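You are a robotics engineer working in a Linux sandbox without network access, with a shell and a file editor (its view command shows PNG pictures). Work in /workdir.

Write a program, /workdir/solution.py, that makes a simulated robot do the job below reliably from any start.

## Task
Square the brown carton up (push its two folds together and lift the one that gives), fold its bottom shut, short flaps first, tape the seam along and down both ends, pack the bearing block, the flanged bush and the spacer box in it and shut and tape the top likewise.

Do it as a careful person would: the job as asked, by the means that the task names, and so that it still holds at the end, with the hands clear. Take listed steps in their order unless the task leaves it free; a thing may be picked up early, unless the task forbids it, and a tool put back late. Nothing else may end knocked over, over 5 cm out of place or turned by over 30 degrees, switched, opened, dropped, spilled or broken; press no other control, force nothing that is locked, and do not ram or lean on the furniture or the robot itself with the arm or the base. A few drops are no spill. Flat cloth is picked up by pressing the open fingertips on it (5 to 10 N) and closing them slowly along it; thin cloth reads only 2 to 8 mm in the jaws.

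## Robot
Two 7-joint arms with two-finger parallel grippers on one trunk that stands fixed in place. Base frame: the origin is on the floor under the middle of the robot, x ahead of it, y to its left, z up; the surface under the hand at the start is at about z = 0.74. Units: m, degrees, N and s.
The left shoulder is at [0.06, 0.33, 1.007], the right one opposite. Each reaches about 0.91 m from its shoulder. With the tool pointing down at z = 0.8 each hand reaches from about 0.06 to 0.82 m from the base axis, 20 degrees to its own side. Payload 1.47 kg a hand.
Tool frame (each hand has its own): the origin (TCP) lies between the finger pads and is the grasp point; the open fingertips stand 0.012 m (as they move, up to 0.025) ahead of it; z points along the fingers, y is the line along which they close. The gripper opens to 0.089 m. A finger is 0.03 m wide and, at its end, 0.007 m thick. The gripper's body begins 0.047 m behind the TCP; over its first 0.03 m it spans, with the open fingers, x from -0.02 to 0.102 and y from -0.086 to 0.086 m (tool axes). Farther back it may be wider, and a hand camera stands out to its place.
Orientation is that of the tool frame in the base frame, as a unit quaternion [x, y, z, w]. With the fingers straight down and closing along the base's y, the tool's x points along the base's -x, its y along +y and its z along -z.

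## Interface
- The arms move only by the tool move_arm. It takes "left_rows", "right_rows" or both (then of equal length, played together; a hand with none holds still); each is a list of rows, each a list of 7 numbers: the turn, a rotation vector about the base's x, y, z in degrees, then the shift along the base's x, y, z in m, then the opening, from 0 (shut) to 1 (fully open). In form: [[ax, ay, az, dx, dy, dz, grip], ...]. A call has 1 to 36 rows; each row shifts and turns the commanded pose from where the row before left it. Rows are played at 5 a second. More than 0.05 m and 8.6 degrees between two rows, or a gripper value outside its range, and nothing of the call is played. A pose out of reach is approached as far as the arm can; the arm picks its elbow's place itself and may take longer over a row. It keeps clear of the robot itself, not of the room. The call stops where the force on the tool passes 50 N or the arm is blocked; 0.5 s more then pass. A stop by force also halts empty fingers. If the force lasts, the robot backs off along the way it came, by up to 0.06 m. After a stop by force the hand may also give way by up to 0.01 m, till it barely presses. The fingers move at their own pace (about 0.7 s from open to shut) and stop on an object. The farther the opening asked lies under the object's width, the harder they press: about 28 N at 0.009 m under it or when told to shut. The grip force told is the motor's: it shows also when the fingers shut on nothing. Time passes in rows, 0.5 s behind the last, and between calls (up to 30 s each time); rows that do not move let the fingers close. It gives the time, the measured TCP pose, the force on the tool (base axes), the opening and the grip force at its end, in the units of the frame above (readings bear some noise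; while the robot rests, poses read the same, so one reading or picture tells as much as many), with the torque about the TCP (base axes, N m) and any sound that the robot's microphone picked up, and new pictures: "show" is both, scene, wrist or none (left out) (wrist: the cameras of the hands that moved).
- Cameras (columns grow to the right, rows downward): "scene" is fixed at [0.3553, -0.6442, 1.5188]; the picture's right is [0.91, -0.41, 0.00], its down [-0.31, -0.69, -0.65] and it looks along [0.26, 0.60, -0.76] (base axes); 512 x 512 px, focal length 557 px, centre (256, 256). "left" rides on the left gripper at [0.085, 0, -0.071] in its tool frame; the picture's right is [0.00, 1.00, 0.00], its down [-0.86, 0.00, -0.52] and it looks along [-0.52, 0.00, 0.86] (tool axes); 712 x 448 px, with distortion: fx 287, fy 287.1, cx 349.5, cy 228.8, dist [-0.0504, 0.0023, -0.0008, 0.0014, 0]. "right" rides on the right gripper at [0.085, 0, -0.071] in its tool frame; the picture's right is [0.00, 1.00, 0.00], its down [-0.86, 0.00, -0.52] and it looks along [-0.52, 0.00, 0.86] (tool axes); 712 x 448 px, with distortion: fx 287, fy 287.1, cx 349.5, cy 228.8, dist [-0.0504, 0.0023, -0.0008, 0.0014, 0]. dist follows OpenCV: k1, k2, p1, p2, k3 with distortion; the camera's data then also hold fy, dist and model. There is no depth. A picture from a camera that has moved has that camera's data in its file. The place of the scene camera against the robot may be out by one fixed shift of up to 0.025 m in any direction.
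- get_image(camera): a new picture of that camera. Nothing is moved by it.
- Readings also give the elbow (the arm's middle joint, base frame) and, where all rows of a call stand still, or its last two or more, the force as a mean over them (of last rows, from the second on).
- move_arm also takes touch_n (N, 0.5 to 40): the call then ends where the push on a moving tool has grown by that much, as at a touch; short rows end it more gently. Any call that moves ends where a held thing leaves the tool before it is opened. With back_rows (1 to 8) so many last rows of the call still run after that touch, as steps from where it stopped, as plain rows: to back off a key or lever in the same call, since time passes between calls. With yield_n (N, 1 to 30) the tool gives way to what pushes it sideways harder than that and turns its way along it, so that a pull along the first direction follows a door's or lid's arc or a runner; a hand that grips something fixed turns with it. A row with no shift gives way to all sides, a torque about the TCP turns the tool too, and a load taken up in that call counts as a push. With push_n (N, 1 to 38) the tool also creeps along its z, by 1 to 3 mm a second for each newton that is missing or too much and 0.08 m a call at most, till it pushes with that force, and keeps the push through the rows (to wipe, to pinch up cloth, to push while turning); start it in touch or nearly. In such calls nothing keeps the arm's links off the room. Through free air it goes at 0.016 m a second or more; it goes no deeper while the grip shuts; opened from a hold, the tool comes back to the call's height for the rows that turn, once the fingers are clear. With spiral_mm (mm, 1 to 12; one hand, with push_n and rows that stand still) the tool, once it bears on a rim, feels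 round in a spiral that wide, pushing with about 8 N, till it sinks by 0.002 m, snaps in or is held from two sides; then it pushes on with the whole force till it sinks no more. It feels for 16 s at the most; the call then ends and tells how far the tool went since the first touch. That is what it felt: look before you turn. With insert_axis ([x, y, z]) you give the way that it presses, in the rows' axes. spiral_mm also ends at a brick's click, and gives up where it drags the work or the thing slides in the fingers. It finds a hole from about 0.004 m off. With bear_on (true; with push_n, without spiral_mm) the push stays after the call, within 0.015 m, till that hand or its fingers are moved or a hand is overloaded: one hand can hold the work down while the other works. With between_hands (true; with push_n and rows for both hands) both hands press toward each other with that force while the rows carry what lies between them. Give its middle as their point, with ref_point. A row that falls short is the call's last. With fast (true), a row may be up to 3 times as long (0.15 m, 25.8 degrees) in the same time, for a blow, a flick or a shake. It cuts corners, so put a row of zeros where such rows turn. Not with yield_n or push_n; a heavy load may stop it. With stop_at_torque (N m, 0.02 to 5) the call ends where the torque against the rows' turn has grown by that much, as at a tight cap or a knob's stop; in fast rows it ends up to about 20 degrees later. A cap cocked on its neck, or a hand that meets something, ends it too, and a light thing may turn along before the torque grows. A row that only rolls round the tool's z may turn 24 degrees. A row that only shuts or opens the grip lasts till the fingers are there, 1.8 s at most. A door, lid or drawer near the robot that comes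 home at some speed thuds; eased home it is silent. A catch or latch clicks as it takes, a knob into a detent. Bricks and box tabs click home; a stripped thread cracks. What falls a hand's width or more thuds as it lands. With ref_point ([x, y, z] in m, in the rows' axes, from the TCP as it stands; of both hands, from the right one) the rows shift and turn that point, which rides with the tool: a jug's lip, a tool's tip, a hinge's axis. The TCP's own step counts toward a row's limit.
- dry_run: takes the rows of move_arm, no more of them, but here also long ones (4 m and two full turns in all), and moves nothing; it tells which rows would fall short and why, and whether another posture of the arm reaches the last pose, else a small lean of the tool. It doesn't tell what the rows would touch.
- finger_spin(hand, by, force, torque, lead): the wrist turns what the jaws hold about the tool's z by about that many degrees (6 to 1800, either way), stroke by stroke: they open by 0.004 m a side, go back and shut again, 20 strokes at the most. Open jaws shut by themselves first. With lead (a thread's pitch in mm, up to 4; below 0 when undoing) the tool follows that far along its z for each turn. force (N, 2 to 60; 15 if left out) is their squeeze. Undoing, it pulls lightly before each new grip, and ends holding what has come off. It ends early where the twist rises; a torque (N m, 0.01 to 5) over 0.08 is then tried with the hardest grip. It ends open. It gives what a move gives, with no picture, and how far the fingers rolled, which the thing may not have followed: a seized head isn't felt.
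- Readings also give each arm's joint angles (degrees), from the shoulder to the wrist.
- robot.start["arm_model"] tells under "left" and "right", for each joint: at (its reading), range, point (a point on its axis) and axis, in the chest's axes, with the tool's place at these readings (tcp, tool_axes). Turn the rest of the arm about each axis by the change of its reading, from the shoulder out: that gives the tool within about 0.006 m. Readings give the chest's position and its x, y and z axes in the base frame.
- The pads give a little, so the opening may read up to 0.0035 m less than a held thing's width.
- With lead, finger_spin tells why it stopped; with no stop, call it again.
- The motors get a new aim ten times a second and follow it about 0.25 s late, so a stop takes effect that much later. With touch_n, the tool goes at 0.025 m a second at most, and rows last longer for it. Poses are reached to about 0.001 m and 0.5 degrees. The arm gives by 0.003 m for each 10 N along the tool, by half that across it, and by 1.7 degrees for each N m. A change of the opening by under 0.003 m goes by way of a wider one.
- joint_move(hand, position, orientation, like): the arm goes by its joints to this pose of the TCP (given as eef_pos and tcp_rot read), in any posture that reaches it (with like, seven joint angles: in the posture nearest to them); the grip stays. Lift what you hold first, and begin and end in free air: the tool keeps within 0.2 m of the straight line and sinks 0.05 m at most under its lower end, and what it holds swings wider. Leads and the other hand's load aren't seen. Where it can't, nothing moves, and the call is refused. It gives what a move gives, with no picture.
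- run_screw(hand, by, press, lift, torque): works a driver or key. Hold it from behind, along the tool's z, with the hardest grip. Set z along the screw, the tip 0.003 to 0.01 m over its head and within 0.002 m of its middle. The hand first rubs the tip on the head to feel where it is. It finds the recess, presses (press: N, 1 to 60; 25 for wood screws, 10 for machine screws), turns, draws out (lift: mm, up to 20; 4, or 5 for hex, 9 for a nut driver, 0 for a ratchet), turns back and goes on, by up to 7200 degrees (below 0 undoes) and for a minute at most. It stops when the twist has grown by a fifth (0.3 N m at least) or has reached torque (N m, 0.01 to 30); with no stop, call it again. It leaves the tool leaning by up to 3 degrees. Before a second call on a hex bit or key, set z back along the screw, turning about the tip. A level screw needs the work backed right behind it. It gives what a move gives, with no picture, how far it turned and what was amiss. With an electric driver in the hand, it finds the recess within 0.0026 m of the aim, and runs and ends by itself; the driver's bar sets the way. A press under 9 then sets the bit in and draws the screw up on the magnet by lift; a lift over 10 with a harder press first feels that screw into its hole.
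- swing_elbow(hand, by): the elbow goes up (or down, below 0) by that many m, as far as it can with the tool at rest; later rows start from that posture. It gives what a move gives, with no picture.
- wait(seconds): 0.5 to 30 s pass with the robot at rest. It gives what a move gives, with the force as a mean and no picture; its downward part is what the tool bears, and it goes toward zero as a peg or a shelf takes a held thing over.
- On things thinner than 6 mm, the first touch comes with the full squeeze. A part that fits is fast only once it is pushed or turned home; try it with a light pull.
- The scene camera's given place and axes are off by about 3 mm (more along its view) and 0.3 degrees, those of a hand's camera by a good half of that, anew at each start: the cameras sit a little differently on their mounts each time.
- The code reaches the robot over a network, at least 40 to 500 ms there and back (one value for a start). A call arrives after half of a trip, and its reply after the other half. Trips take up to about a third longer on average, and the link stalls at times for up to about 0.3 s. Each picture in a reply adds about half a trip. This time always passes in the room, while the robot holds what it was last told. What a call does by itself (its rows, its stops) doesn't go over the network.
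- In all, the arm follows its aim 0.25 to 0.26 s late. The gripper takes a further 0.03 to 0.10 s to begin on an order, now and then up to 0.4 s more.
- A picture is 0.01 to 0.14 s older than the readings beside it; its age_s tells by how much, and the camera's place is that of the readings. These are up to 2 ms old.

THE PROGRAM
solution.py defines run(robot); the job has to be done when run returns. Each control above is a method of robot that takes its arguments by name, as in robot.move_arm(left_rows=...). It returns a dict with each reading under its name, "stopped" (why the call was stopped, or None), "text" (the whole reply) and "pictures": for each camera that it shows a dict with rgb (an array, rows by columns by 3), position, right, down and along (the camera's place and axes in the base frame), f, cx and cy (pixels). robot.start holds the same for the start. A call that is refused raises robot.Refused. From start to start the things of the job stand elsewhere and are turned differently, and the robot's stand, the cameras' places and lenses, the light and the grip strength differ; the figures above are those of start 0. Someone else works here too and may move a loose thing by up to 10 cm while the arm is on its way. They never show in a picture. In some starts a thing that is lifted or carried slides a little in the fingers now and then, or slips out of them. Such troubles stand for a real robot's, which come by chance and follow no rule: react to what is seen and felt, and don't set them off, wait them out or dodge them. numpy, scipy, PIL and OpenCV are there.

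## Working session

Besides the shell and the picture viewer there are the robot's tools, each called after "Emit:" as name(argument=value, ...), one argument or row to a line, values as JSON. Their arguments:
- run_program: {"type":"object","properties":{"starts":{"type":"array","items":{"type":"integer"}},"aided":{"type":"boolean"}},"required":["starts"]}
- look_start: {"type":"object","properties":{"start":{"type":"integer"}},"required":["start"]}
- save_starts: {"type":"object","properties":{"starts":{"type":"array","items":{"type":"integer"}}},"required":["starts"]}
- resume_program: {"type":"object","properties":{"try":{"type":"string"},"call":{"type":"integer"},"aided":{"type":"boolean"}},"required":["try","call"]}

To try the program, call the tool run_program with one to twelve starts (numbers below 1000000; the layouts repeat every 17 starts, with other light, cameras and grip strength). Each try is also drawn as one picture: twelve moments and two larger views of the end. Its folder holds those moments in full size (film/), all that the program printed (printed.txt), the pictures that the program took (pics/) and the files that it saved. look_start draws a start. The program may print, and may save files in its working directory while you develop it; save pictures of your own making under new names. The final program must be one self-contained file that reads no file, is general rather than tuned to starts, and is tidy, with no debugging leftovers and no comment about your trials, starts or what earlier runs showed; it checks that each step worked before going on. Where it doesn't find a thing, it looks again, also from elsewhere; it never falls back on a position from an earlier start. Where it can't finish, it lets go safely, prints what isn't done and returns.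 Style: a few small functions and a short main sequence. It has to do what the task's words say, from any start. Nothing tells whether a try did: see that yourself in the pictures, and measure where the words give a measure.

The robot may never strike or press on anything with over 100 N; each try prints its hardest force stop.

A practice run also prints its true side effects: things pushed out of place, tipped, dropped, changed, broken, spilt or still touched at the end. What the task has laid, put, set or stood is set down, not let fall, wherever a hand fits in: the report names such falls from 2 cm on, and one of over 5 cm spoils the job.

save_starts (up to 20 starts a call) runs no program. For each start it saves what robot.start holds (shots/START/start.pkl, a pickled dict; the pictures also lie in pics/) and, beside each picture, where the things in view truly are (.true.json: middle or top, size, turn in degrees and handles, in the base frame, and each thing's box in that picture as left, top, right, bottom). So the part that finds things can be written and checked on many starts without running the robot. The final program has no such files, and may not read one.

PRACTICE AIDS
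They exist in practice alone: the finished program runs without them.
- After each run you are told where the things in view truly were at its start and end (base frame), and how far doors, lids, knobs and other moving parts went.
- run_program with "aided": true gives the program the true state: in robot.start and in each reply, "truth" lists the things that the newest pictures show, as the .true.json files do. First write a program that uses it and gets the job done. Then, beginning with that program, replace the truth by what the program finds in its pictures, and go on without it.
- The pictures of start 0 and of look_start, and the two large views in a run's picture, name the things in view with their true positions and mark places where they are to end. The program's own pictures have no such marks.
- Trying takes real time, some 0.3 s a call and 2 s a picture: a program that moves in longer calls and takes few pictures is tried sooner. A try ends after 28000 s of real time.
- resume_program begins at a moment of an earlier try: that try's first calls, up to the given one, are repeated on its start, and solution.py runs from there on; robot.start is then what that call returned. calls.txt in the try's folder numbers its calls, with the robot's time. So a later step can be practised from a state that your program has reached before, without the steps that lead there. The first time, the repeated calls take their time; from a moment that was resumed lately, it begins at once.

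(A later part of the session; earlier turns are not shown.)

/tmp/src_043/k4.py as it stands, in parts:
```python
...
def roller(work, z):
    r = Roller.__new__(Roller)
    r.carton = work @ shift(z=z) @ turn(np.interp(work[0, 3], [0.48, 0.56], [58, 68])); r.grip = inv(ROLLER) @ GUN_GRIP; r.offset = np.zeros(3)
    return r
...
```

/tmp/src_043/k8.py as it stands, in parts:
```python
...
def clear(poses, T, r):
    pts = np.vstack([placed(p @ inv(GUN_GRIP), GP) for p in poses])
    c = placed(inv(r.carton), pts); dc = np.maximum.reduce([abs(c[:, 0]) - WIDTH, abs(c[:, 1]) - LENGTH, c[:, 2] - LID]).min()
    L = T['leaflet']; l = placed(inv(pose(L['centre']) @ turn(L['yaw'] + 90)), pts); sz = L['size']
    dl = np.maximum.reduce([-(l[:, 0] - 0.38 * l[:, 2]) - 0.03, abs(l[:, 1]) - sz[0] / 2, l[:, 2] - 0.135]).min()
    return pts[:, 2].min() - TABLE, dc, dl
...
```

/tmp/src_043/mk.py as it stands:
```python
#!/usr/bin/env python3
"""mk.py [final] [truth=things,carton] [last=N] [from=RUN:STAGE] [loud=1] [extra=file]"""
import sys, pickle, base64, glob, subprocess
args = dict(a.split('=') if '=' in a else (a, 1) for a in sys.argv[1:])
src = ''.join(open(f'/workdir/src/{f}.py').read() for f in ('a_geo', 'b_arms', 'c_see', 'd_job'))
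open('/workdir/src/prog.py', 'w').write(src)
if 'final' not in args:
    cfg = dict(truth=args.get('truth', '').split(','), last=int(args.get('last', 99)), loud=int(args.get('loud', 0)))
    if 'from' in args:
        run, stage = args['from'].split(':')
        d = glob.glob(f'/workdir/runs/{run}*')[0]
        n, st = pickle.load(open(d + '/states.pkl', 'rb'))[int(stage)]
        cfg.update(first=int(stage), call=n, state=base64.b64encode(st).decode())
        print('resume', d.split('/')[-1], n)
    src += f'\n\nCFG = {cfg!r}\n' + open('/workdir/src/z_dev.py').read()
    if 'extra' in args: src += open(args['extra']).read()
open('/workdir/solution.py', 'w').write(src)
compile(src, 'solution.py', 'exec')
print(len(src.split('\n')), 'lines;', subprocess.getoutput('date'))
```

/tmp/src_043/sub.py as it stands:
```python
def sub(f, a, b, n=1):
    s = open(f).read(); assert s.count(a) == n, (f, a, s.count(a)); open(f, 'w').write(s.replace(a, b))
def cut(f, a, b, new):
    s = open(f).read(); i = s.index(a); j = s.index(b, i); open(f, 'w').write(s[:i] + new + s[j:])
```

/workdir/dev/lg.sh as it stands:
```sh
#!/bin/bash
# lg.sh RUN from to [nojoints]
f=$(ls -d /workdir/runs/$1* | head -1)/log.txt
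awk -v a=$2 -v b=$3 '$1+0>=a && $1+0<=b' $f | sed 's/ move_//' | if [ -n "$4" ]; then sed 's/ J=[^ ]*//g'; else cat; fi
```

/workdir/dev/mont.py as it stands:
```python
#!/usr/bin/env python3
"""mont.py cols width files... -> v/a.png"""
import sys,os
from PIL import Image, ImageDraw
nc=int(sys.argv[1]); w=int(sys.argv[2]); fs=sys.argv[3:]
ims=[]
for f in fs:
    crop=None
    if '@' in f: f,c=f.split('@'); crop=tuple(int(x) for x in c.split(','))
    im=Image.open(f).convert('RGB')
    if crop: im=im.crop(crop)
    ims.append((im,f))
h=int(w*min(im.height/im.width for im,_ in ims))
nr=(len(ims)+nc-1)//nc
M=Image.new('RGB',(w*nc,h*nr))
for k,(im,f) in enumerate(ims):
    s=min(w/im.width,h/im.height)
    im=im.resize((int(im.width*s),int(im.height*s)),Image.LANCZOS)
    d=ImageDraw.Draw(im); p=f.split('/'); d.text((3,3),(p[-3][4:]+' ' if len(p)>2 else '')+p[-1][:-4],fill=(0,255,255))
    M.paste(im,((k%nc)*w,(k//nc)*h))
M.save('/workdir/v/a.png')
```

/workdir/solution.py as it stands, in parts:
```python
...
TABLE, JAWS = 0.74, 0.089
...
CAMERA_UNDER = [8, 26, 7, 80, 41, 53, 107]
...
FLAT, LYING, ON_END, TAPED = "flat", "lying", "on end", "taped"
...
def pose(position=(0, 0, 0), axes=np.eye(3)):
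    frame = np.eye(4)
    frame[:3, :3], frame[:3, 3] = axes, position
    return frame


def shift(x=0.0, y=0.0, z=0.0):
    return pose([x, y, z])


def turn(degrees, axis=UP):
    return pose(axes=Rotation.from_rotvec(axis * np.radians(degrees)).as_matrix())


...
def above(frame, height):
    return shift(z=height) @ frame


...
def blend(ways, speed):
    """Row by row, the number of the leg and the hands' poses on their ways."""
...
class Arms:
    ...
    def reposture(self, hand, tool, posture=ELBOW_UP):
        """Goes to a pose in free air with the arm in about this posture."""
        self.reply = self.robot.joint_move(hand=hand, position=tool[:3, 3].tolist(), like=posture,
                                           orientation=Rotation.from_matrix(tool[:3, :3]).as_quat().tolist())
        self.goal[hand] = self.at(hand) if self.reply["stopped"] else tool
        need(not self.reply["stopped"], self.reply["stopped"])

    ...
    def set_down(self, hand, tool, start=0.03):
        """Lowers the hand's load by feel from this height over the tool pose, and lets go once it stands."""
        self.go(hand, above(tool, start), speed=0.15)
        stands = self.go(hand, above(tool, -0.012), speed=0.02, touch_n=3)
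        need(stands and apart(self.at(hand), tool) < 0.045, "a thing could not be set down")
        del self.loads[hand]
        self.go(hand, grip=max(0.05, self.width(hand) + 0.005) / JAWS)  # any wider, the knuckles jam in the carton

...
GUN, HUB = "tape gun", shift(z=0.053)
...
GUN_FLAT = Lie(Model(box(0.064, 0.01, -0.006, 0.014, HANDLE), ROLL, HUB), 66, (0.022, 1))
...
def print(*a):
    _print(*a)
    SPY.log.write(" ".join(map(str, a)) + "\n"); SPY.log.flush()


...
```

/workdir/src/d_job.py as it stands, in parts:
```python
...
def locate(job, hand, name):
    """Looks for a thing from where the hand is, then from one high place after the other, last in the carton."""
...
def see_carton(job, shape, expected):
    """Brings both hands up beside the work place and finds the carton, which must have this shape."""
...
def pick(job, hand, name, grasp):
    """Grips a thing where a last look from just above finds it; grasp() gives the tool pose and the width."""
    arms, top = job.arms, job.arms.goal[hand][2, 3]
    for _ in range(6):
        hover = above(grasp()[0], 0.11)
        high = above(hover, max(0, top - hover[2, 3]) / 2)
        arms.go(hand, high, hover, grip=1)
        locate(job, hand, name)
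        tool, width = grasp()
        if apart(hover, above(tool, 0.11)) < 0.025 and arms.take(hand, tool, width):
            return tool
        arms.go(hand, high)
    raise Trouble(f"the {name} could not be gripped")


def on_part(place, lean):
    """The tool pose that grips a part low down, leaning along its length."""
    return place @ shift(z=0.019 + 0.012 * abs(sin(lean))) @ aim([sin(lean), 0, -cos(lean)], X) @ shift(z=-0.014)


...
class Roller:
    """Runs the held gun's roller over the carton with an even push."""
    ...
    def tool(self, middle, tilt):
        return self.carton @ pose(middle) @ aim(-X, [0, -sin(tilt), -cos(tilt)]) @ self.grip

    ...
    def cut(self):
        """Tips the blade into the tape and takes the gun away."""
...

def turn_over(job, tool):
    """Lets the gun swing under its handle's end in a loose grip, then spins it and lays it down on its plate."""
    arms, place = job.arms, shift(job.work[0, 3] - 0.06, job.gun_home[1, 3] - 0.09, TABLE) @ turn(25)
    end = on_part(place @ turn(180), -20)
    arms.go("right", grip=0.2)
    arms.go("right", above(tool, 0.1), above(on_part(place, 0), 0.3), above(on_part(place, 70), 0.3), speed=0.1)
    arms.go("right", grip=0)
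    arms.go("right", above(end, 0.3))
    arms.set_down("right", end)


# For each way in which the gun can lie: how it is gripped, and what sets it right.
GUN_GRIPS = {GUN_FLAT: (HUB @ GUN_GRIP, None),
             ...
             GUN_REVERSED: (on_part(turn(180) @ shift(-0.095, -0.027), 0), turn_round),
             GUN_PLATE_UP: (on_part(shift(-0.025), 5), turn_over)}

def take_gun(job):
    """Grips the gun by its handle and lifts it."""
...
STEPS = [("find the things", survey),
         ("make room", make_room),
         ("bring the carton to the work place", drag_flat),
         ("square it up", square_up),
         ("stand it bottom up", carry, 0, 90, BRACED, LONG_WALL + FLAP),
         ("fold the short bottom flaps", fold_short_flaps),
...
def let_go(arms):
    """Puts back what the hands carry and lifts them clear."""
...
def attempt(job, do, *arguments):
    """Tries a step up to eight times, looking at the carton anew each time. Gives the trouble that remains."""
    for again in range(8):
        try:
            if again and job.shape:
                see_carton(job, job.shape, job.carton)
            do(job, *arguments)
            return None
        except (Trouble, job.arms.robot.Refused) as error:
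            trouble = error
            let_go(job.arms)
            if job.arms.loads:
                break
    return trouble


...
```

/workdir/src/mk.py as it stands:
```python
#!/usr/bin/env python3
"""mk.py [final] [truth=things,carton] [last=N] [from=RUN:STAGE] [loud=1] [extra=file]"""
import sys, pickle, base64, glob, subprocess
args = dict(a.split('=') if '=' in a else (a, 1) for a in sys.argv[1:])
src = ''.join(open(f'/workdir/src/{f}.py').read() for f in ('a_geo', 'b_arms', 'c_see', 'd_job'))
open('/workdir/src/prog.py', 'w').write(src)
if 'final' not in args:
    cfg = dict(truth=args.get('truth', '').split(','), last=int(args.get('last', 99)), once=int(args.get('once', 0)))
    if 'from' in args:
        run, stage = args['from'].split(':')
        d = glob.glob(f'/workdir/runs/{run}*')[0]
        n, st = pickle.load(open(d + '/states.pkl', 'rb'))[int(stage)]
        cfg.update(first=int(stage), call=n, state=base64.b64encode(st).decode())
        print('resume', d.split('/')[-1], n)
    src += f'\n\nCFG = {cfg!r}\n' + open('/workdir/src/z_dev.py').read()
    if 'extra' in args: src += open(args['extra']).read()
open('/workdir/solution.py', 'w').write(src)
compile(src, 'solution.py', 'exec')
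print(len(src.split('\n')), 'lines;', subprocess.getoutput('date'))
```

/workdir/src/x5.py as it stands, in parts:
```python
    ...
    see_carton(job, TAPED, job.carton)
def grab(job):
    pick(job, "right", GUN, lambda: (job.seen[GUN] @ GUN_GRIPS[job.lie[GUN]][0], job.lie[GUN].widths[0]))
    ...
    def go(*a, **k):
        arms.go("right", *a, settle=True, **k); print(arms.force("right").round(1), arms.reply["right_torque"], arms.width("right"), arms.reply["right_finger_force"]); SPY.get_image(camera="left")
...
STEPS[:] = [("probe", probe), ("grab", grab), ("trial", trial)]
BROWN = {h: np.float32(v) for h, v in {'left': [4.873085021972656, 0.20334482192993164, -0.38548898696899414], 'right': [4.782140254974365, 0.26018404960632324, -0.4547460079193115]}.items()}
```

```bash
cd /workdir && grep "trial" runs/054_start204/log.txt | grep -v "get_i\|wait" | sed 's/ move_ [^ ]*//' | cut -c1-200; python3 dev/mont.py 4 420 $(ls runs/054_start204/pics/*_left.png | tail -11 | sed 's/$/@200,60,500,330/')
```

```text
S2 trial call 22 t=501
23 t=505 |l p=[0.658,-0.086,1.114] e=[-1,-1,-1],0 F=[-0.4,0.0,0.3] w=88.8/0.1 J=[16,23,12,88,74,40,-12]
24 t=506 |r p=[0.574,-0.768,0.833] e=[2,-1,-1],0 F=[-0.0,0.3,-2.9] w=22.0/22.8 J=[-39,52,-6,60,9,70,-125]
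26 t=508 |r p=[0.574,-0.767,0.834] e=[1,-1,0],0 F=[0.1,0.1,-2.4] w=22.0/13.2 J=[-39,53,-5,60,9,71,-125]
28 t=510 |r p=[0.573,-0.768,0.875] e=[1,-1,1],0 F=[0.2,-0.1,-2.5] w=22.0/14.0 J=[-39,51,-5,56,9,76,-125]
30 t=514 |r p=[0.501,-0.636,1.072] e=[1,1,-1],0 F=[-0.4,0.2,-4.1] w=22.0/13.5 J=[-23,12,-14,85,3,83,-62]
32 t=518 |r p=[0.489,-0.643,1.074] e=[1,0,-1],0 F=[0.1,0.3,-3.9] w=22.0/13.3 J=[-37,2,-23,118,75,76,-118]
34 t=520 |r p=[0.489,-0.643,1.074] e=[1,0,-1],0 F=[0.3,0.2,-3.9] w=22.0/23.3 J=[-37,2,-23,118,76,76,-118]
36 t=527 |r p=[0.498,-0.639,1.075] e=[2,0,-1],0 F=[0.3,-0.3,-4.1] w=22.0/22.5 J=[-26,4,-17,98,21,72,106]
38 t=532 |r p=[0.498,-0.638,0.805] e=[2,1,-1],1 F=[-0.6,-0.8,-0.5] w=22.0/21.9 J=[-28,22,-12,120,41,36,83]
40 t=534 |r p=[0.499,-0.638,0.791] e=[0,0,0],0 F=[0.5,0.3,-0.6] w=22.0/22.8 J=[-28,25,-12,119,41,35,83] STOP row 2 (right hand): the force on the tool changed by as muc
42 t=537 |l p=[0.659,-0.086,1.114] e=[0,0,0],0 F=[0.0,-0.2,0.1] w=88.8/0.0 J=[16,23,12,88,74,40,-12]
44 t=539 |r p=[0.499,-0.638,0.79] e=[0,0,0],0 F=[-0.1,-0.1,-0.2] w=45.0/0.1 J=[-28,25,-12,119,42,36,82]
46 t=541 |r p=[0.493,-0.641,0.927] e=[-3,-2,1],0 F=[0.1,0.1,0.1] w=45.0/0.0 J=[-25,10,-18,116,28,50,95]
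```

View /workdir/v/a.png

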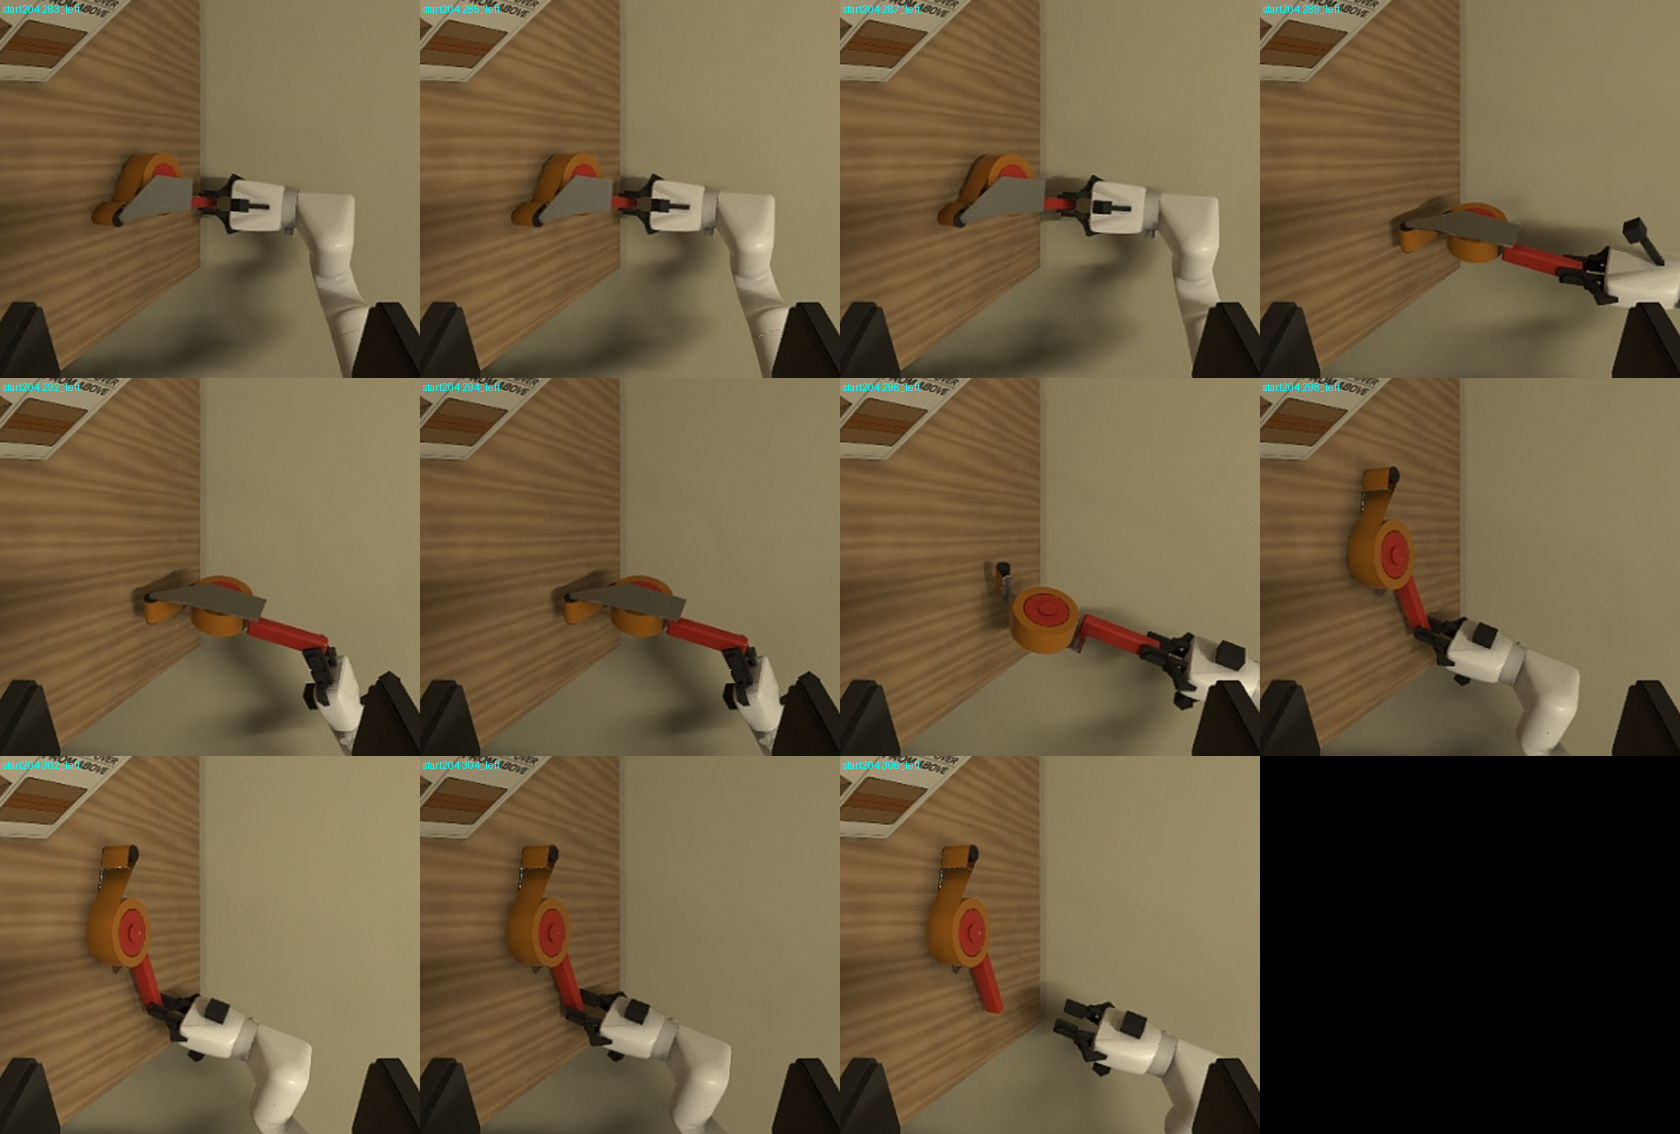

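```bash
cd /workdir/src && python3 - <<'EOF'
from sub import *
cut('d_job.py', 'def turn_over(job, tool):', '# For each way in which the gun', '''def turn_over(job, tool):
    """Lets the gun swing through under its handle's end, spins it and lays it down on its plate."""
    def held(ahead, height, spin, lean):
        place = shift(job.work[0, 3] - 0.06, job.gun_home[1, 3] - 0.09, TABLE + height) @ turn(25)
        return on_part(place @ shift(ahead) @ turn(spin), lean)

    job.arms.go("right", above(tool, 0.15), held(0, 0.3, 0, 0), held(0, 0.3, 0, 70),
                held(0.12, 0.27, 180, -20), held(0, 0.17, 180, -20), speed=0.1)
    job.arms.set_down("right", held(0, 0, 180, -20), 0.01)


''')
s=open('x5.py').read()
brown=s[s.index('BROWN = {'):]
open('x6.py','w').write(s[:s.index('def grab')]+brown+'''
def drop(job, back, f):
    if (back, f) in DONE: return
    arms = job.arms; roller = Roller(arms, job.carton)
    arms.reposture("right", roller.ready, CAMERA_UNDER)
    take_gun(job)
    if back:
        arms.go("right", roller.ready, roller.tool([0, 0.14, 0.1], 40))
    path = [p[0] for _, p in blend([[arms.goal["right"], above(arms.loads["right"], 0.3) if back else roller.ready]], 0.2)]
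    n = int(f * len(path)); arms.go("right", *path[:n - 2]); arms.loads.clear(); DONE.append((back, f))
    arms.go("right", *path[n - 2:n + 1], grip=0.45)
    print("dropped", back, f, SPY.n); let_go(arms); see_carton(job, TAPED, job.carton)
DONE = []
STEPS[:] = [("probe", probe), ("back", put_gun_back)]
for b, f in DROPS: STEPS += [("drop", drop, b, f), ("back", put_gun_back)]
'''.replace('DROPS','[(0,.3),(1,.75),(0,.45),(1,.6),(0,.6),(1,.45),(0,.75),(1,.3)]'))
EOF
./mk.py extra=x6.py; sed -i 's/for again in range(8)/for again in range(4)/; s/for _ in range(6):/for _ in range(3):/' ../solution.py
```

```text
1226 lines; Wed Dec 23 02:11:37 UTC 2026
```

Emit:
resume_program(
  try="051_start204",
  call=215,
  aided=true,
)

```text
start 204: the program ran to its end; ended at 871 s after 250 calls; force stops 0; side effects: tape gun on the floor; picture: runs/055_start204/film.png
truly, at the start (base frame, m): brown carton middle [0.596, -0.143, 0.742], turned -96.0 degrees; bearing block middle [0.726, 0.14, 0.753], turned -59.0 degrees; brown carton inside top [0.552, -0.138, 0.818], turned -96.0 degrees; flanged bush middle [0.668, 0.048, 0.755], turned 69.0 degrees; spacer box middle [0.49, 0.099, 0.755], turned -81.0 degrees; brown carton back bottom flap middle [0.492, -0.283, 0.751], turned to 0.0 degrees (shut 90.0, open 0.0); brown carton back wall middle [0.581, -0.292, 0.751], turned to 178.0 degrees (shut 90.0, open 0.0); brown carton front bottom flap middle [0.508, -0.134, 0.742], turned to 0.0 degrees (shut 90.0, open 0.0); brown carton left bottom flap middle [0.514, -0.109, 0.748], turned to 0.0 degrees (shut 90.0, open 0.0); brown carton left wall middle [0.599, -0.118, 0.748], turned to 2.0 degrees (shut 90.0, open 0.0); brown carton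 back top flap middle [0.669, -0.301, 0.751], turned to 0.0 degrees (shut 90.0, open 0.0); brown carton front top flap middle [0.684, -0.152, 0.742], turned to 0.0 degrees (shut 90.0, open 0.0); brown carton left top flap middle [0.683, -0.126, 0.748], turned to 0.0 degrees (shut 90.0, open 0.0); leaflet middle [0.864, -0.205, 0.873], turned -86.0 degrees; red tape gun middle [0.606, -0.577, 0.769], turned 33.0 degrees
truly, at the end (base frame, m): brown carton middle [0.536, -0.071, 0.866], turned -21.0 degrees; bearing block middle [0.64, 0.362, 0.753], turned -60.0 degrees; brown carton inside top [0.564, 0.0, 0.911], turned -21.0 degrees; flanged bush middle [0.641, 0.48, 0.755], turned 70.0 degrees; spacer box middle [0.499, 0.361, 0.755], turned -81.0 degrees; brown carton front bottom flap middle [0.55, -0.036, 0.917], turned to 90.2 degrees (shut 90.0, open 0.0); brown carton left bottom flap middle [0.505, 0.022, 0.913], turned to 89.9 degrees (shut 90.0, open 0.0); brown carton right bottom flap middle [0.624, -0.023, 0.913], turned to 89.9 degrees (shut 90.0, open 0.0); brown carton back bottom flap middle [0.58, 0.036, 0.917], turned to 90.2 degrees (shut 90.0, open 0.0); brown carton back wall middle [0.593, 0.071, 0.866], turned to 90.7 degrees (shut 90.0, open 0.0); brown carton left wall middle [0.47, 0.037, 0.866], turned to 89.3 degrees (shut 90.0, open 0.0); brown carton right wall middle [0.66, -0.037, 0.866], turned to 89.3 degrees (shut 90.0, open 0.0); brown carton front top flap middle [0.537, -0.071, 0.778], turned to 0.7 degrees (shut 90.0, open 0.0); brown carton left top flap middle [0.47, 0.037, 0.782], turned to 0.0 degrees (shut 90.0, open 0.0); brown carton back top flap middle [0.593, 0.071, 0.778], turned to 1.0 degrees (shut 90.0,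 open 0.0)
truly, parts that move: brown carton back bottom flap turns from 90 (shut) to 0 (open) degrees: 0 at the start, 0 to 90.2 on the way, 90.2 at the end; brown carton back wall turns from 90 (shut) to 0 (open) degrees: 178 at the start, 90.7 to 178 on the way, 90.7 at the end; brown carton front bottom flap turns from 90 (shut) to 0 (open) degrees: 0 at the start, 0 to 90.2 on the way, 90.2 at the end; brown carton left bottom flap turns from 90 (shut) to 0 (open) degrees: 0 at the start, 0 to 89.9 on the way, 89.9 at the end; brown carton left wall turns from 90 (shut) to 0 (open) degrees: 2 at the start, 2 to 89.3 on the way, 89.3 at the end; brown carton back top flap turns from 90 (shut) to 0 (open) degrees: 0 at the start, 0 to 1 on the way, 1 at the end; brown carton front top flap turns from 90 (shut) to 0 (open) degrees: 0 at the start, 0 to 0.7 on the way, 0.7 at the end; brown carton left top flap turns from 90 (shut) to 0 (open) degrees: 0 at the start, 0 to 0 on the way, 0 at the end
TROUBLE 32 back Trouble('the tape gun did not lie ready to hand') ['put_gun_back:908', 'take_gun:861']
dropped 0 0.3 84
dropped 1 0.75 134
TROUBLE 162 back Trouble('the tape gun is not to be seen') ['put_gun_back:908', 'take_gun:855']
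TROUBLE 190 back Trouble('the tape gun is not to be seen') ['put_gun_back:908', 'take_gun:855']
TROUBLE 218 back Trouble('the tape gun is not to be seen') ['put_gun_back:908', 'take_gun:855']
TROUBLE 246 back Trouble('the tape gun is not to be seen') ['put_gun_back:908', 'take_gun:855']
GAVE UP 5 back the tape gun is not to be seen
```

```bash
cd /workdir && grep "turn_over\|  see\|drop:" runs/055_start204/log.txt | grep -v "get_i\|wait" | sed 's/ move_//' | cut -c1-220 | head -36
```

```text
  see 9 tape gun true (0.607,-0.613,80.0) vis None None n/a []
  see 12 tape gun true (0.607,-0.613,80.0) vis (0.578,-0.741,79.7) lie3 [-131.4,6.9,-0.3] [0.49, 0.32, 0.23]
  see 19 tape gun true (0.607,-0.613,80.0) vis None None n/a [0.25, 0.2, 0.17]
  see 22 tape gun true (0.607,-0.613,80.0) vis (0.577,-0.741,79.6) lie3 [-131.6,7.8,-0.4] [0.48, 0.32, 0.23]
26 t=511 take_gun:860/turn_over:841 |r p=[0.505,-0.633,1.069] e=[1,2,-2],0 F=[-0.1,0.4,-3.7] w=21.9/22.3 J=[3,2,-59,116,71,71,-87]
27 t=518 take_gun:860/turn_over:841 |r p=[0.497,-0.638,0.948] e=[2,1,1],1 F=[-0.2,-0.6,0.4] w=21.9/22.8 J=[24,23,-74,113,48,63,84]
28 t=520 turn_over:843/set_down:225 |r p=[0.498,-0.639,0.789] e=[2,0,3],1 F=[-0.3,0.5,5.7] w=21.9/23.1 J=[8,38,-54,116,68,53,67]
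29 t=522 turn_over:843/set_down:226 |r p=[0.497,-0.639,0.783] e=[0,0,0],0 F=[0.8,-1.8,2.2] w=21.9/22.9 J=[8,38,-53,117,69,52,67] STOP row 4 (right hand): the force on the tool changed by as muc
31 t=524 turn_over:843/set_down:226 |l p=[0.515,0.21,1.108] e=[0,0,0],0 F=[0.3,0.3,-0.6] w=88.8/0.0 J=[2,-24,2,131,43,48,-10] |r p=[0.497,-0.638,0.784] e=[0,0,0],0 F=[-0.1,-0.8,3.9] w=21.9/23.3 J=[8,38,-53,117,69,52,68]
32 t=525 turn_over:843/set_down:229 |r p=[0.498,-0.638,0.782] e=[1,0,-1],1 F=[0.3,-0.2,0.5] w=49.4/0.0 J=[8,39,-53,116,68,52,68]
  see 48 tape gun true (0.638,-0.542,25.0) vis None None n/a []
  see 51 tape gun true (0.638,-0.542,25.0) vis (0.643,-0.543,24.1) lie0 [3.6,-2.9,-0.9] [0.56, 0.34, 0.33]
  see 55 tape gun true (0.638,-0.542,25.0) vis (0.641,-0.542,24.9) lie0 [3.4,-0.8,-0.1] [0.54, 0.29, 0.28]
  see 68 tape gun true (0.631,-0.549,33.0) vis (0.635,-0.547,32.8) lie0 [3.8,-0.9,-0.2] [0.54, 0.26, 0.26]
75 t=606 joint drop:1215 |r p=[0.718,-0.062,1.145] e=[0,0,0],0 F=[-0.3,0.5,-0.7] w=88.8/0.1 J=[-1,30,20,65,29,61,118]
  see 78 tape gun true (0.631,-0.549,33.0) vis (0.635,-0.547,32.8) lie0 [4.4,-0.7,-0.2] [0.53, 0.26, 0.26]
82 t=623 drop:1216/take_gun:863 |r p=[0.574,-0.621,0.99] e=[1,-1,-1],1 F=[0.5,0.1,-4.4] w=21.9/23.2 J=[-50,15,8,104,50,59,-102]
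83 t=625 drop:1220 |r p=[0.601,-0.513,1.02] e=[0,0,-1],0 F=[-0.5,-0.7,-3.5] w=21.9/23.2 J=[-42,8,10,109,48,58,-62]
84 t=626 drop:1221 |r p=[0.623,-0.431,1.042] e=[1,3,-1],0 F=[0.5,-0.2,-1.2] w=39.2/0.1 J=[-36,5,13,109,47,57,-31]
85 t=627 drop:1222/let_go:980 |r p=[0.622,-0.431,1.042] e=[1,2,-1],0 F=[0.1,0.2,0.3] w=39.2/0.1 J=[-36,5,13,109,47,57,-31]
86 t=628 drop:1222/let_go:981 |r p=[0.62,-0.432,1.101] e=[-1,1,1],0 F=[-0.1,-0.3,0.0] w=39.2/0.0 J=[-36,3,12,103,44,63,-25]
87 t=629 drop:1222/let_go:980 |l p=[0.515,0.21,1.108] e=[0,0,0],0 F=[0.2,-0.0,-0.4] w=88.8/0.0 J=[2,-24,1,131,43,48,-10]
88 t=630 drop:1222/let_go:981 |l p=[0.514,0.21,1.159] e=[-1,0,1],0 F=[0.3,0.4,-1.0] w=88.8/0.0 J=[1,-24,1,124,39,55,-5]
89 t=633 drop:1222/see_carton:519 |l p=[0.515,0.211,1.109] e=[0,0,1],0 F=[-0.1,-0.3,0.1] w=88.8/0.1 J=[3,-24,1,131,42,48,-10] |r p=[0.516,-0.21,1.108] e=[1,1,0],0 F=[-1.2,0.1,0.1] w=88.8/0.0 J=[-27,-26,25,129,55,57,-17]
90 t=634 joint drop:1222/see_carton:521 |l p=[0.515,0.211,1.108] e=[0,0,0],0 F=[-0.1,-0.2,-0.6] w=88.8/0.0 J=[3,-24,1,131,42,48,-10]
91 t=635 joint drop:1222/see_carton:521 |r p=[0.515,-0.21,1.108] e=[0,0,0],0 F=[-0.3,-0.3,-0.7] w=88.8/0.1 J=[2,-24,2,131,43,48,-10]
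92 t=636 drop:1222/see_carton:522 |l p=[0.515,0.211,1.108] e=[0,0,0],0 F=[0.0,0.2,0.2] w=88.8/0.0 J=[3,-24,1,131,42,48,-10] |r p=[0.515,-0.21,1.109] e=[0,0,0],0 F=[-0.1,0.1,-0.0] w=88.8/0.1 J=[2,-24,2,131,43,48,-10]
  see 97 tape gun true (0.629,-0.452,-9.0) vis None None n/a [0.23, 0.23, 0.12]
  see 100 tape gun true (0.629,-0.452,-9.0) vis (0.632,-0.453,-8.5) lie0 [3.0,-1.0,0.5] [0.54, 0.36, 0.33]
  see 104 tape gun true (0.629,-0.452,-9.0) vis (0.632,-0.453,-8.9) lie0 [3.2,-1.3,0.1] [0.53, 0.35, 0.29]
  see 117 tape gun true (0.632,-0.549,33.0) vis (0.636,-0.547,32.8) lie0 [3.8,-0.3,-0.2] [0.52, 0.29, 0.21]
124 t=696 joint drop:1215 |r p=[0.718,-0.063,1.145] e=[0,0,0],0 F=[-0.2,0.9,0.8] w=88.9/0.1 J=[0,30,19,65,30,62,117]
  see 127 tape gun true (0.632,-0.549,33.0) vis (0.636,-0.547,32.8) lie0 [3.6,-0.4,-0.2] [0.51, 0.28, 0.27]
131 t=714 drop:1216/take_gun:863 |r p=[0.573,-0.621,0.993] e=[0,-1,2],0 F=[-0.1,0.1,-3.7] w=22.0/23.0 J=[-50,14,8,105,50,59,-102]
132 t=721 drop:1218 |r p=[0.342,0.084,1.136] e=[0,0,1],0 F=[0.0,-0.3,-5.0] w=22.0/23.4 J=[3,-43,53,140,36,16,128]
133 t=724 drop:1220 |r p=[0.486,-0.361,1.095] e=[-2,0,0],0 F=[0.9,0.5,-4.0] w=22.0/23.1 J=[32,-47,-41,145,4,34,2]
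```

```bash
cd /workdir/src && python3 - <<'EOF'
from sub import *
sub('d_job.py','held(0, 0, 180, -20), 0.01)','held(0, 0, 180, -20))')
s=open('x6.py').read()
s=s[:s.index('for b, f in')]+'''
def relay(job, x, y, h, flip):
    arms = job.arms
    def grip(g): return pick(job, "right", GUN, lambda: (job.seen[GUN] @ g, 0.022))
    if flip:
        turn_over(job if setattr(job, "gun_home", job.seen[GUN]) is None else 0, grip(on_part(shift(-0.158, -0.027), 5))); let_go(arms); see_carton(job, TAPED, job.carton); locate(job, "right", GUN)
        g = on_part(shift(0.036), 0)
    else:
        job.gun_home = job.seen[GUN]; g = on_part(shift(-0.095, -0.027), 0)
    tool = grip(g); end = shift(x, y, TABLE) @ turn(h) @ (shift(-0.133) if flip else pose()) @ g
    arms.go("right", above(tool, 0.06), above(end, 0.06)); arms.set_down("right", end); let_go(arms); see_carton(job, TAPED, job.carton)
    print("relaid", h, flip, SPY.n); job.seen[GUN], job.lie[GUN] = job.gun_home, GUN_FLAT
for a in [(0.6, -0.5, 120, 0), (0.58, -0.5, -110, 0), (0.56, -0.55, 175, 0), (0.65, -0.5, -10, 1), (0.6, -0.52, -100, 1), (0.56, -0.55, 170, 1)]: STEPS += [("relay", relay, *a), ("back", put_gun_back)]
for b, f in [(0,.45),(0,.6),(0,.75)]: STEPS += [("drop", drop, b, f), ("back", put_gun_back)]
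'''
open('x6.py','w').write(s)
EOF
./mk.py extra=x6.py; sed -i 's/for again in range(8)/for again in range(3)/; s/for _ in range(6):/for _ in range(4):/' ../solution.py
```

```text
1239 lines; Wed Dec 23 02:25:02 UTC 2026
```

Emit:
resume_program(
  try="051_start204",
  call=215,
  aided=true,
)

```text
start 204: the program ran to its end; ended at 1195 s after 396 calls; force stops 0; side effects: tape gun on the floor; picture: runs/056_start204/film.png
truly, at the start (base frame, m): brown carton middle [0.596, -0.143, 0.742], turned -96.0 degrees; bearing block middle [0.726, 0.14, 0.753], turned -59.0 degrees; brown carton inside top [0.552, -0.138, 0.818], turned -96.0 degrees; flanged bush middle [0.668, 0.048, 0.755], turned 69.0 degrees; spacer box middle [0.49, 0.099, 0.755], turned -81.0 degrees; brown carton back bottom flap middle [0.492, -0.283, 0.751], turned to 0.0 degrees (shut 90.0, open 0.0); brown carton back wall middle [0.581, -0.292, 0.751], turned to 178.0 degrees (shut 90.0, open 0.0); brown carton front bottom flap middle [0.508, -0.134, 0.742], turned to 0.0 degrees (shut 90.0, open 0.0); brown carton left bottom flap middle [0.514, -0.109, 0.748], turned to 0.0 degrees (shut 90.0, open 0.0); brown carton left wall middle [0.599, -0.118, 0.748], turned to 2.0 degrees (shut 90.0, open 0.0); brown carton back top flap middle [0.669, -0.301, 0.751], turned to 0.0 degrees (shut 90.0, open 0.0); brown carton front top flap middle [0.684, -0.152, 0.742], turned to 0.0 degrees (shut 90.0, open 0.0); brown carton left top flap middle [0.683, -0.126, 0.748], turned to 0.0 degrees (shut 90.0, open 0.0); leaflet middle [0.864, -0.205, 0.873], turned -86.0 degrees; red tape gun middle [0.606, -0.577, 0.769], turned 33.0 degrees
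truly, at the end (base frame, m): brown carton middle [0.536, -0.071, 0.866], turned -21.0 degrees; bearing block middle [0.64, 0.362, 0.753], turned -60.0 degrees; brown carton inside top [0.564, 0.0, 0.911], turned -21.0 degrees; flanged bush middle [0.641, 0.48, 0.755], turned 70.0 degrees; spacer box middle [0.499, 0.361, 0.755], turned -81.0 degrees; brown carton front bottom flap middle [0.55, -0.036, 0.917], turned to 90.2 degrees (shut 90.0, open 0.0); brown carton left bottom flap middle [0.505, 0.022, 0.913], turned to 89.9 degrees (shut 90.0, open 0.0); brown carton right bottom flap middle [0.624, -0.023, 0.913], turned to 89.9 degrees (shut 90.0, open 0.0); brown carton back bottom flap middle [0.58, 0.036, 0.917], turned to 90.2 degrees (shut 90.0, open 0.0); brown carton back wall middle [0.593, 0.071, 0.866], turned to 90.7 degrees (shut 90.0, open 0.0); brown carton left wall middle [0.47, 0.037, 0.866], turned to 89.3 degrees (shut 90.0, open 0.0); brown carton right wall middle [0.66, -0.037, 0.866], turned to 89.3 degrees (shut 90.0, open 0.0); brown carton front top flap middle [0.537, -0.071, 0.778], turned to 0.7 degrees (shut 90.0, open 0.0); brown carton left top flap middle [0.47, 0.037, 0.782], turned to 0.0 degrees (shut 90.0, open 0.0); brown carton back top flap middle [0.593, 0.071, 0.778], turned to 1.0 degrees (shut 90.0, open 0.0)
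truly, parts that move: brown carton back bottom flap turns from 90 (shut) to 0 (open) degrees: 0 at the start, 0 to 90.2 on the way, 90.2 at the end; brown carton back wall turns from 90 (shut) to 0 (open) degrees: 178 at the start, 90.7 to 178 on the way, 90.7 at the end; brown carton front bottom flap turns from 90 (shut) to 0 (open) degrees: 0 at the start, 0 to 90.2 on the way, 90.2 at the end; brown carton left bottom flap turns from 90 (shut) to 0 (open) degrees: 0 at the start, 0 to 89.9 on the way, 89.9 at the end; brown carton left wall turns from 90 (shut) to 0 (open) degrees: 2 at the start, 2 to 89.3 on the way, 89.3 at the end; brown carton back top flap turns from 90 (shut) to 0 (open) degrees: 0 at the start, 0 to 1 on the way, 1 at the end; brown carton front top flap turns from 90 (shut) to 0 (open) degrees: 0 at the start, 0 to 0.7 on the way, 0.7 at the end; brown carton left top flap turns from 90 (shut) to 0 (open) degrees: 0 at the start, 0 to 0 on the way, 0 at the end
TROUBLE 24 back Trouble('a thing slipped out of the fingers') ['put_gun_back:908', 'take_gun:860']
TROUBLE 55 back Trouble('the tape gun did not lie ready to hand') ['put_gun_back:908', 'take_gun:861']
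relaid 120 0 116
TROUBLE 135 back Trouble('the tape gun did not lie ready to hand') ['put_gun_back:908', 'take_gun:861']
relaid -110 0 193
TROUBLE 212 back Trouble('the tape gun did not lie ready to hand') ['put_gun_back:908', 'take_gun:861']
relaid 175 0 273
TROUBLE 289 back Trouble('the tape gun did not lie ready to hand') ['put_gun_back:908', 'take_gun:861']
TROUBLE 336 relay Trouble('a thing slipped out of the fingers') ['relay:1230', 'turn_over:841']
TROUBLE 364 relay Trouble('the tape gun is not to be seen') ['relay:1230', 'grip:1228']
TROUBLE 392 relay Trouble('the tape gun is not to be seen') ['relay:1230', 'grip:1228']
GAVE UP 8 relay the tape gun is not to be seen
```

```bash
cd /workdir && F=runs/056_start204/log.txt; grep "STOP$\|ERR\|LIM\|FORCE\|SOUND" $F | sed 's/ move_//' | cut -c1-260 | head -14; dev/lg.sh 056 20 24 1 | cut -c1-200; dev/lg.sh 056 333 336 1| cut -c1-200; grep "  see" $F | sed 's/tape gun//' | sed -n 3,34p
```

```text
23 t=505 take_gun:860/turn_over:841 |r p=[0.569,-0.762,0.929] e=[0,0,0],0 F=[0.0,0.1,1.6] w=0.0/18.6 J=[-38,47,-6,54,9,82,-122] STOP row 10 (right hand): the held thing left the tool; the comm STOP
26 t=510 let_go:981 |r p=[0.567,-0.762,1.003] e=[-2,1,-97],0 F=[0.4,-0.2,0.7] w=26.7/0.1 J=[-41,56,-5,27,8,100,-120] ERR ERR TEXT ['right hand out of reach, approached as far as the arm can: row 5 (row 5: the arm is stretched; short by 0.02 m and 0.0 degrees)'
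37 t=528 take_gun:855/pick:540 |r p=[0.57,-0.763,0.993] e=[-1,3,109],1 F=[0.8,-0.5,-0.5] w=88.8/0.1 J=[-39,60,-16,22,18,102,-123] ERR ERR TEXT ['right hand out of reach, approached as far as the arm can: row 15 (row 15: the arm is stretched; short by 0.005 m a
258 t=965 relay:1235 |r p=[0.657,-0.531,0.832] e=[0,1,0],0 F=[-1.0,0.7,-2.4] w=21.9/23.0 J=[-48,47,42,83,-34,63,-175] LIM
259 t=966 relay:1235/set_down:225 |r p=[0.656,-0.53,0.804] e=[-1,1,0],0 F=[-0.7,-0.4,-1.8] w=21.9/22.4 J=[-48,50,41,83,-35,60,-174] LIM
260 t=968 relay:1235/set_down:226 |r p=[0.657,-0.53,0.775] e=[0,0,0],0 F=[0.8,-0.6,0.2] w=21.9/23.1 J=[-47,52,39,84,-37,57,-173] STOP row 9 (right hand): the force on the tool changed by as muc LIM
263 t=972 relay:1235/set_down:229 |r p=[0.656,-0.53,0.776] e=[0,0,0],0 F=[0.2,0.2,0.4] w=49.9/0.0 J=[-47,52,39,84,-37,57,-173] LIM
264 t=973 relay:1235/let_go:980 |r p=[0.656,-0.53,0.776] e=[0,0,0],0 F=[-0.0,0.0,-0.1] w=49.9/0.0 J=[-47,52,39,84,-37,57,-173] LIM
265 t=976 relay:1235/let_go:981 |r p=[0.657,-0.53,0.995] e=[0,0,0],0 F=[0.2,0.1,-0.6] w=49.9/0.1 J=[-52,45,59,66,-38,88,-175] LIM
278 t=1004 take_gun:855/pick:540 |r p=[0.656,-0.528,0.882] e=[0,1,-1],0 F=[0.6,1.3,0.1] w=88.8/0.0 J=[-54,48,54,80,-40,72,-171] LIM
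279 t=1005 pick:541/locate:492 |r p=[0.656,-0.528,0.882] e=[0,2,-1],0 F=[0.2,-0.5,-0.1] w=88.8/0.1 J=[-54,48,54,80,-40,72,-171] LIM
281 t=1009 pick:543/take:213 |r p=[0.653,-0.529,0.822] e=[0,0,-1],0 F=[-0.5,0.3,-0.7] w=47.8/0.0 J=[-54,52,51,84,-43,65,-170] LIM
300 t=1049 take_gun:855/pick:540 |r p=[0.651,-0.529,0.883] e=[-2,0,0],0 F=[-0.2,0.2,-0.6] w=88.6/0.0 J=[-56,48,56,81,-40,72,-172] LIM
301 t=1050 pick:541/locate:492 |r p=[0.651,-0.529,0.883] e=[-2,0,0],0 F=[-0.2,-0.0,-0.0] w=88.6/0.0 J=[-56,48,56,81,-40,72,-172] LIM
20 t=498 pick:543/take:213 |r p=[0.572,-0.766,0.823] e=[1,0,-1],0 F=[0.2,0.3,0.2] w=47.5/0.1
21 t=501 pick:543/take:214 |r p=[0.572,-0.767,0.775] e=[1,0,1],0 F=[0.4,0.6,-0.1] w=47.5/0.1
22 t=503 pick:543/take:215 |r p=[0.572,-0.767,0.775] e=[1,-1,1],0 F=[-0.2,-0.0,-0.0] w=21.8/23.2
23 t=505 take_gun:860/turn_over:841 |r p=[0.569,-0.762,0.929] e=[0,0,0],0 F=[0.0,0.1,1.6] w=0.0/18.6 STOP row 10 (right hand): the held thing left the tool; the comm STOP
24 t=506 wait take_gun:860/turn_over:841
333 t=1113 pick:543/take:214 |r p=[0.512,-0.654,0.774] e=[0,-2,0],0 F=[-0.1,-0.2,0.0] w=47.8/0.0
334 t=1114 pick:543/take:215 |r p=[0.512,-0.654,0.774] e=[0,-1,0],0 F=[-0.4,0.4,0.3] w=21.6/23.1
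335 t=1120 relay:1230/turn_over:841 |r p=[0.49,-0.638,1.074] e=[0,0,0],0 F=[-0.3,-0.6,-0.6] w=0.0/17.2 heard thud STOP row 26 (right hand): the held thing left the tool; the comm SOUND STOP
336 t=1121 wait relay:1230/turn_over:841
  see 16  true (0.607,-0.613,80.0) vis None None n/a [0.24, 0.19, 0.15]
  see 19  true (0.607,-0.613,80.0) vis (0.576,-0.740,79.3) lie3 [-131.2,8.3,-0.7] [0.49, 0.32, 0.23]
  see 42  true (0.596,-0.620,78.0) vis None None n/a [0.26, 0.21, 0.21]
  see 45  true (0.596,-0.620,78.0) vis (0.560,-0.747,77.4) lie3 [-131.4,8.2,-0.6] [0.49, 0.31, 0.27]
  see 68  true (0.640,-0.541,25.0) vis None None n/a []
  see 71  true (0.640,-0.541,25.0) vis (0.644,-0.542,24.5) lie0 [3.3,-2.9,-0.5] [0.56, 0.33, 0.32]
  see 75  true (0.640,-0.541,25.0) vis (0.644,-0.541,24.9) lie0 [3.3,-1.1,-0.1] [0.53, 0.3, 0.28]
  see 88  true (0.628,-0.548,33.0) vis (0.632,-0.546,33.2) lie0 [3.8,-0.2,0.2] [0.52, 0.27, 0.26]
  see 97  true (0.628,-0.548,33.0) vis (0.631,-0.547,32.8) lie0 [2.6,-1.4,-0.2] [0.46, 0.22, 0.15]
  see 119  true (0.600,-0.502,120.0) vis None None n/a [0.34, 0.24, 0.22]
  see 122  true (0.600,-0.502,120.0) vis (0.602,-0.501,-60.2) lie1 [0.1,-2.5,-0.2] [0.59, 0.35, 0.34]
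  see 126  true (0.600,-0.502,120.0) vis (0.600,-0.499,-60.2) lie1 [3.0,-1.7,-0.2] [0.52, 0.24, 0.23]
  see 148  true (0.630,-0.546,34.0) vis (0.632,-0.545,32.8) lie0 [2.3,0.3,-1.2] [0.49, 0.3, 0.29]
  see 152  true (0.630,-0.546,34.0) vis (0.634,-0.544,33.9) lie0 [4.1,-0.5,-0.1] [0.52, 0.27, 0.24]
  see 165  true (0.628,-0.546,33.0) vis (0.632,-0.544,33.1) lie0 [3.7,-0.7,0.1] [0.53, 0.29, 0.28]
  see 174  true (0.628,-0.546,33.0) vis (0.632,-0.546,32.8) lie0 [2.9,-1.9,-0.2] [0.47, 0.25, 0.2]
  see 196  true (0.578,-0.496,-108.0) vis None None n/a []
  see 199  true (0.578,-0.496,-108.0) vis (0.578,-0.497,72.5) lie1 [1.5,1.1,0.5] [0.57, 0.37, 0.34]
  see 203  true (0.578,-0.496,-108.0) vis (0.576,-0.498,72.2) lie1 [3.2,-1.0,0.2] [0.5, 0.19, 0.13]
  see 225  true (0.630,-0.544,32.0) vis None None n/a []
  see 228  true (0.630,-0.544,32.0) vis (0.634,-0.544,31.3) lie0 [3.8,-2.7,-0.7] [0.56, 0.36, 0.34]
  see 232  true (0.630,-0.544,32.0) vis (0.634,-0.543,32.0) lie0 [3.8,-1.0,0.0] [0.54, 0.29, 0.27]
  see 245  true (0.628,-0.546,33.0) vis (0.632,-0.544,32.8) lie0 [4.0,-0.7,-0.2] [0.53, 0.29, 0.26]
  see 254  true (0.628,-0.546,33.0) vis (0.631,-0.545,32.4) lie0 [2.5,-1.1,-0.6] [0.45, 0.27, 0.2]
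  see 276  true (0.559,-0.550,175.0) vis (0.558,-0.547,-5.5) lie1 [0.9,-2.7,-0.5] [0.48, 0.28, 0.27]
  see 280  true (0.559,-0.550,175.0) vis (0.556,-0.548,-5.1) lie1 [3.1,-2.1,-0.1] [0.51, 0.23, 0.19]
  see 302  true (0.630,-0.547,38.0) vis (0.630,-0.547,36.9) lie0 [-0.1,-0.1,-1.1] [0.4, 0.28, 0.17]
  see 306  true (0.630,-0.547,38.0) vis (0.633,-0.545,37.7) lie0 [3.5,-0.7,-0.3] [0.54, 0.27, 0.25]
  see 319  true (0.628,-0.545,33.0) vis (0.632,-0.543,32.8) lie0 [4.4,-0.9,-0.2] [0.52, 0.27, 0.26]
  see 328  true (0.628,-0.545,33.0) vis None None n/a [0.23, 0.19, 0.18]
  see 331  true (0.628,-0.545,33.0) vis (0.633,-0.545,32.0) lie0 [3.3,-2.8,-1.0] [0.55, 0.35, 0.34]
  see 349  true None vis None None n/a []
```

```bash
cd /workdir/src && ls -d ../runs/047* | xargs -n1 basename | xargs; python3 - <<'EOF'
from sub import *
sub('d_job.py','on_part(shift(-0.025), 5)','on_part(shift(-0.008), 5)')
s=open('x6.py').read()
s=s.replace('STEPS[:] = [("probe", probe), ("back", put_gun_back)]','STEPS[10:] = []').replace('shift(-0.158, -0.027)','shift(-0.14, -0.027)')
s=s.replace('[(0.6, -0.5, 120, 0), (0.58, -0.5, -110, 0), (0.56, -0.55, 175, 0), (0.65, -0.5, -10, 1), (0.6, -0.52, -100, 1), (0.56, -0.55, 170, 1)]','[(0.65, -0.45, -10, 1), (0.62, -0.48, -100, 1), (0.56, -0.45, 165, 1)]')
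open('x7.py','w').write(s)
EOF
./mk.py from=047_start35:10 extra=x7.py; sed -i 's/for again in range(8)/for again in range(3)/; s/for _ in range(6):/for _ in range(4):/' ../solution.py
```

```text
047_start14 047_start26 047_start32 047_start34 047_start35 047_start36 047_start37 047_start38 047_start41 047_start42 047_start45 047_start50
resume 047_start35 205
1239 lines; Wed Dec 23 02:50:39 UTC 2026
```

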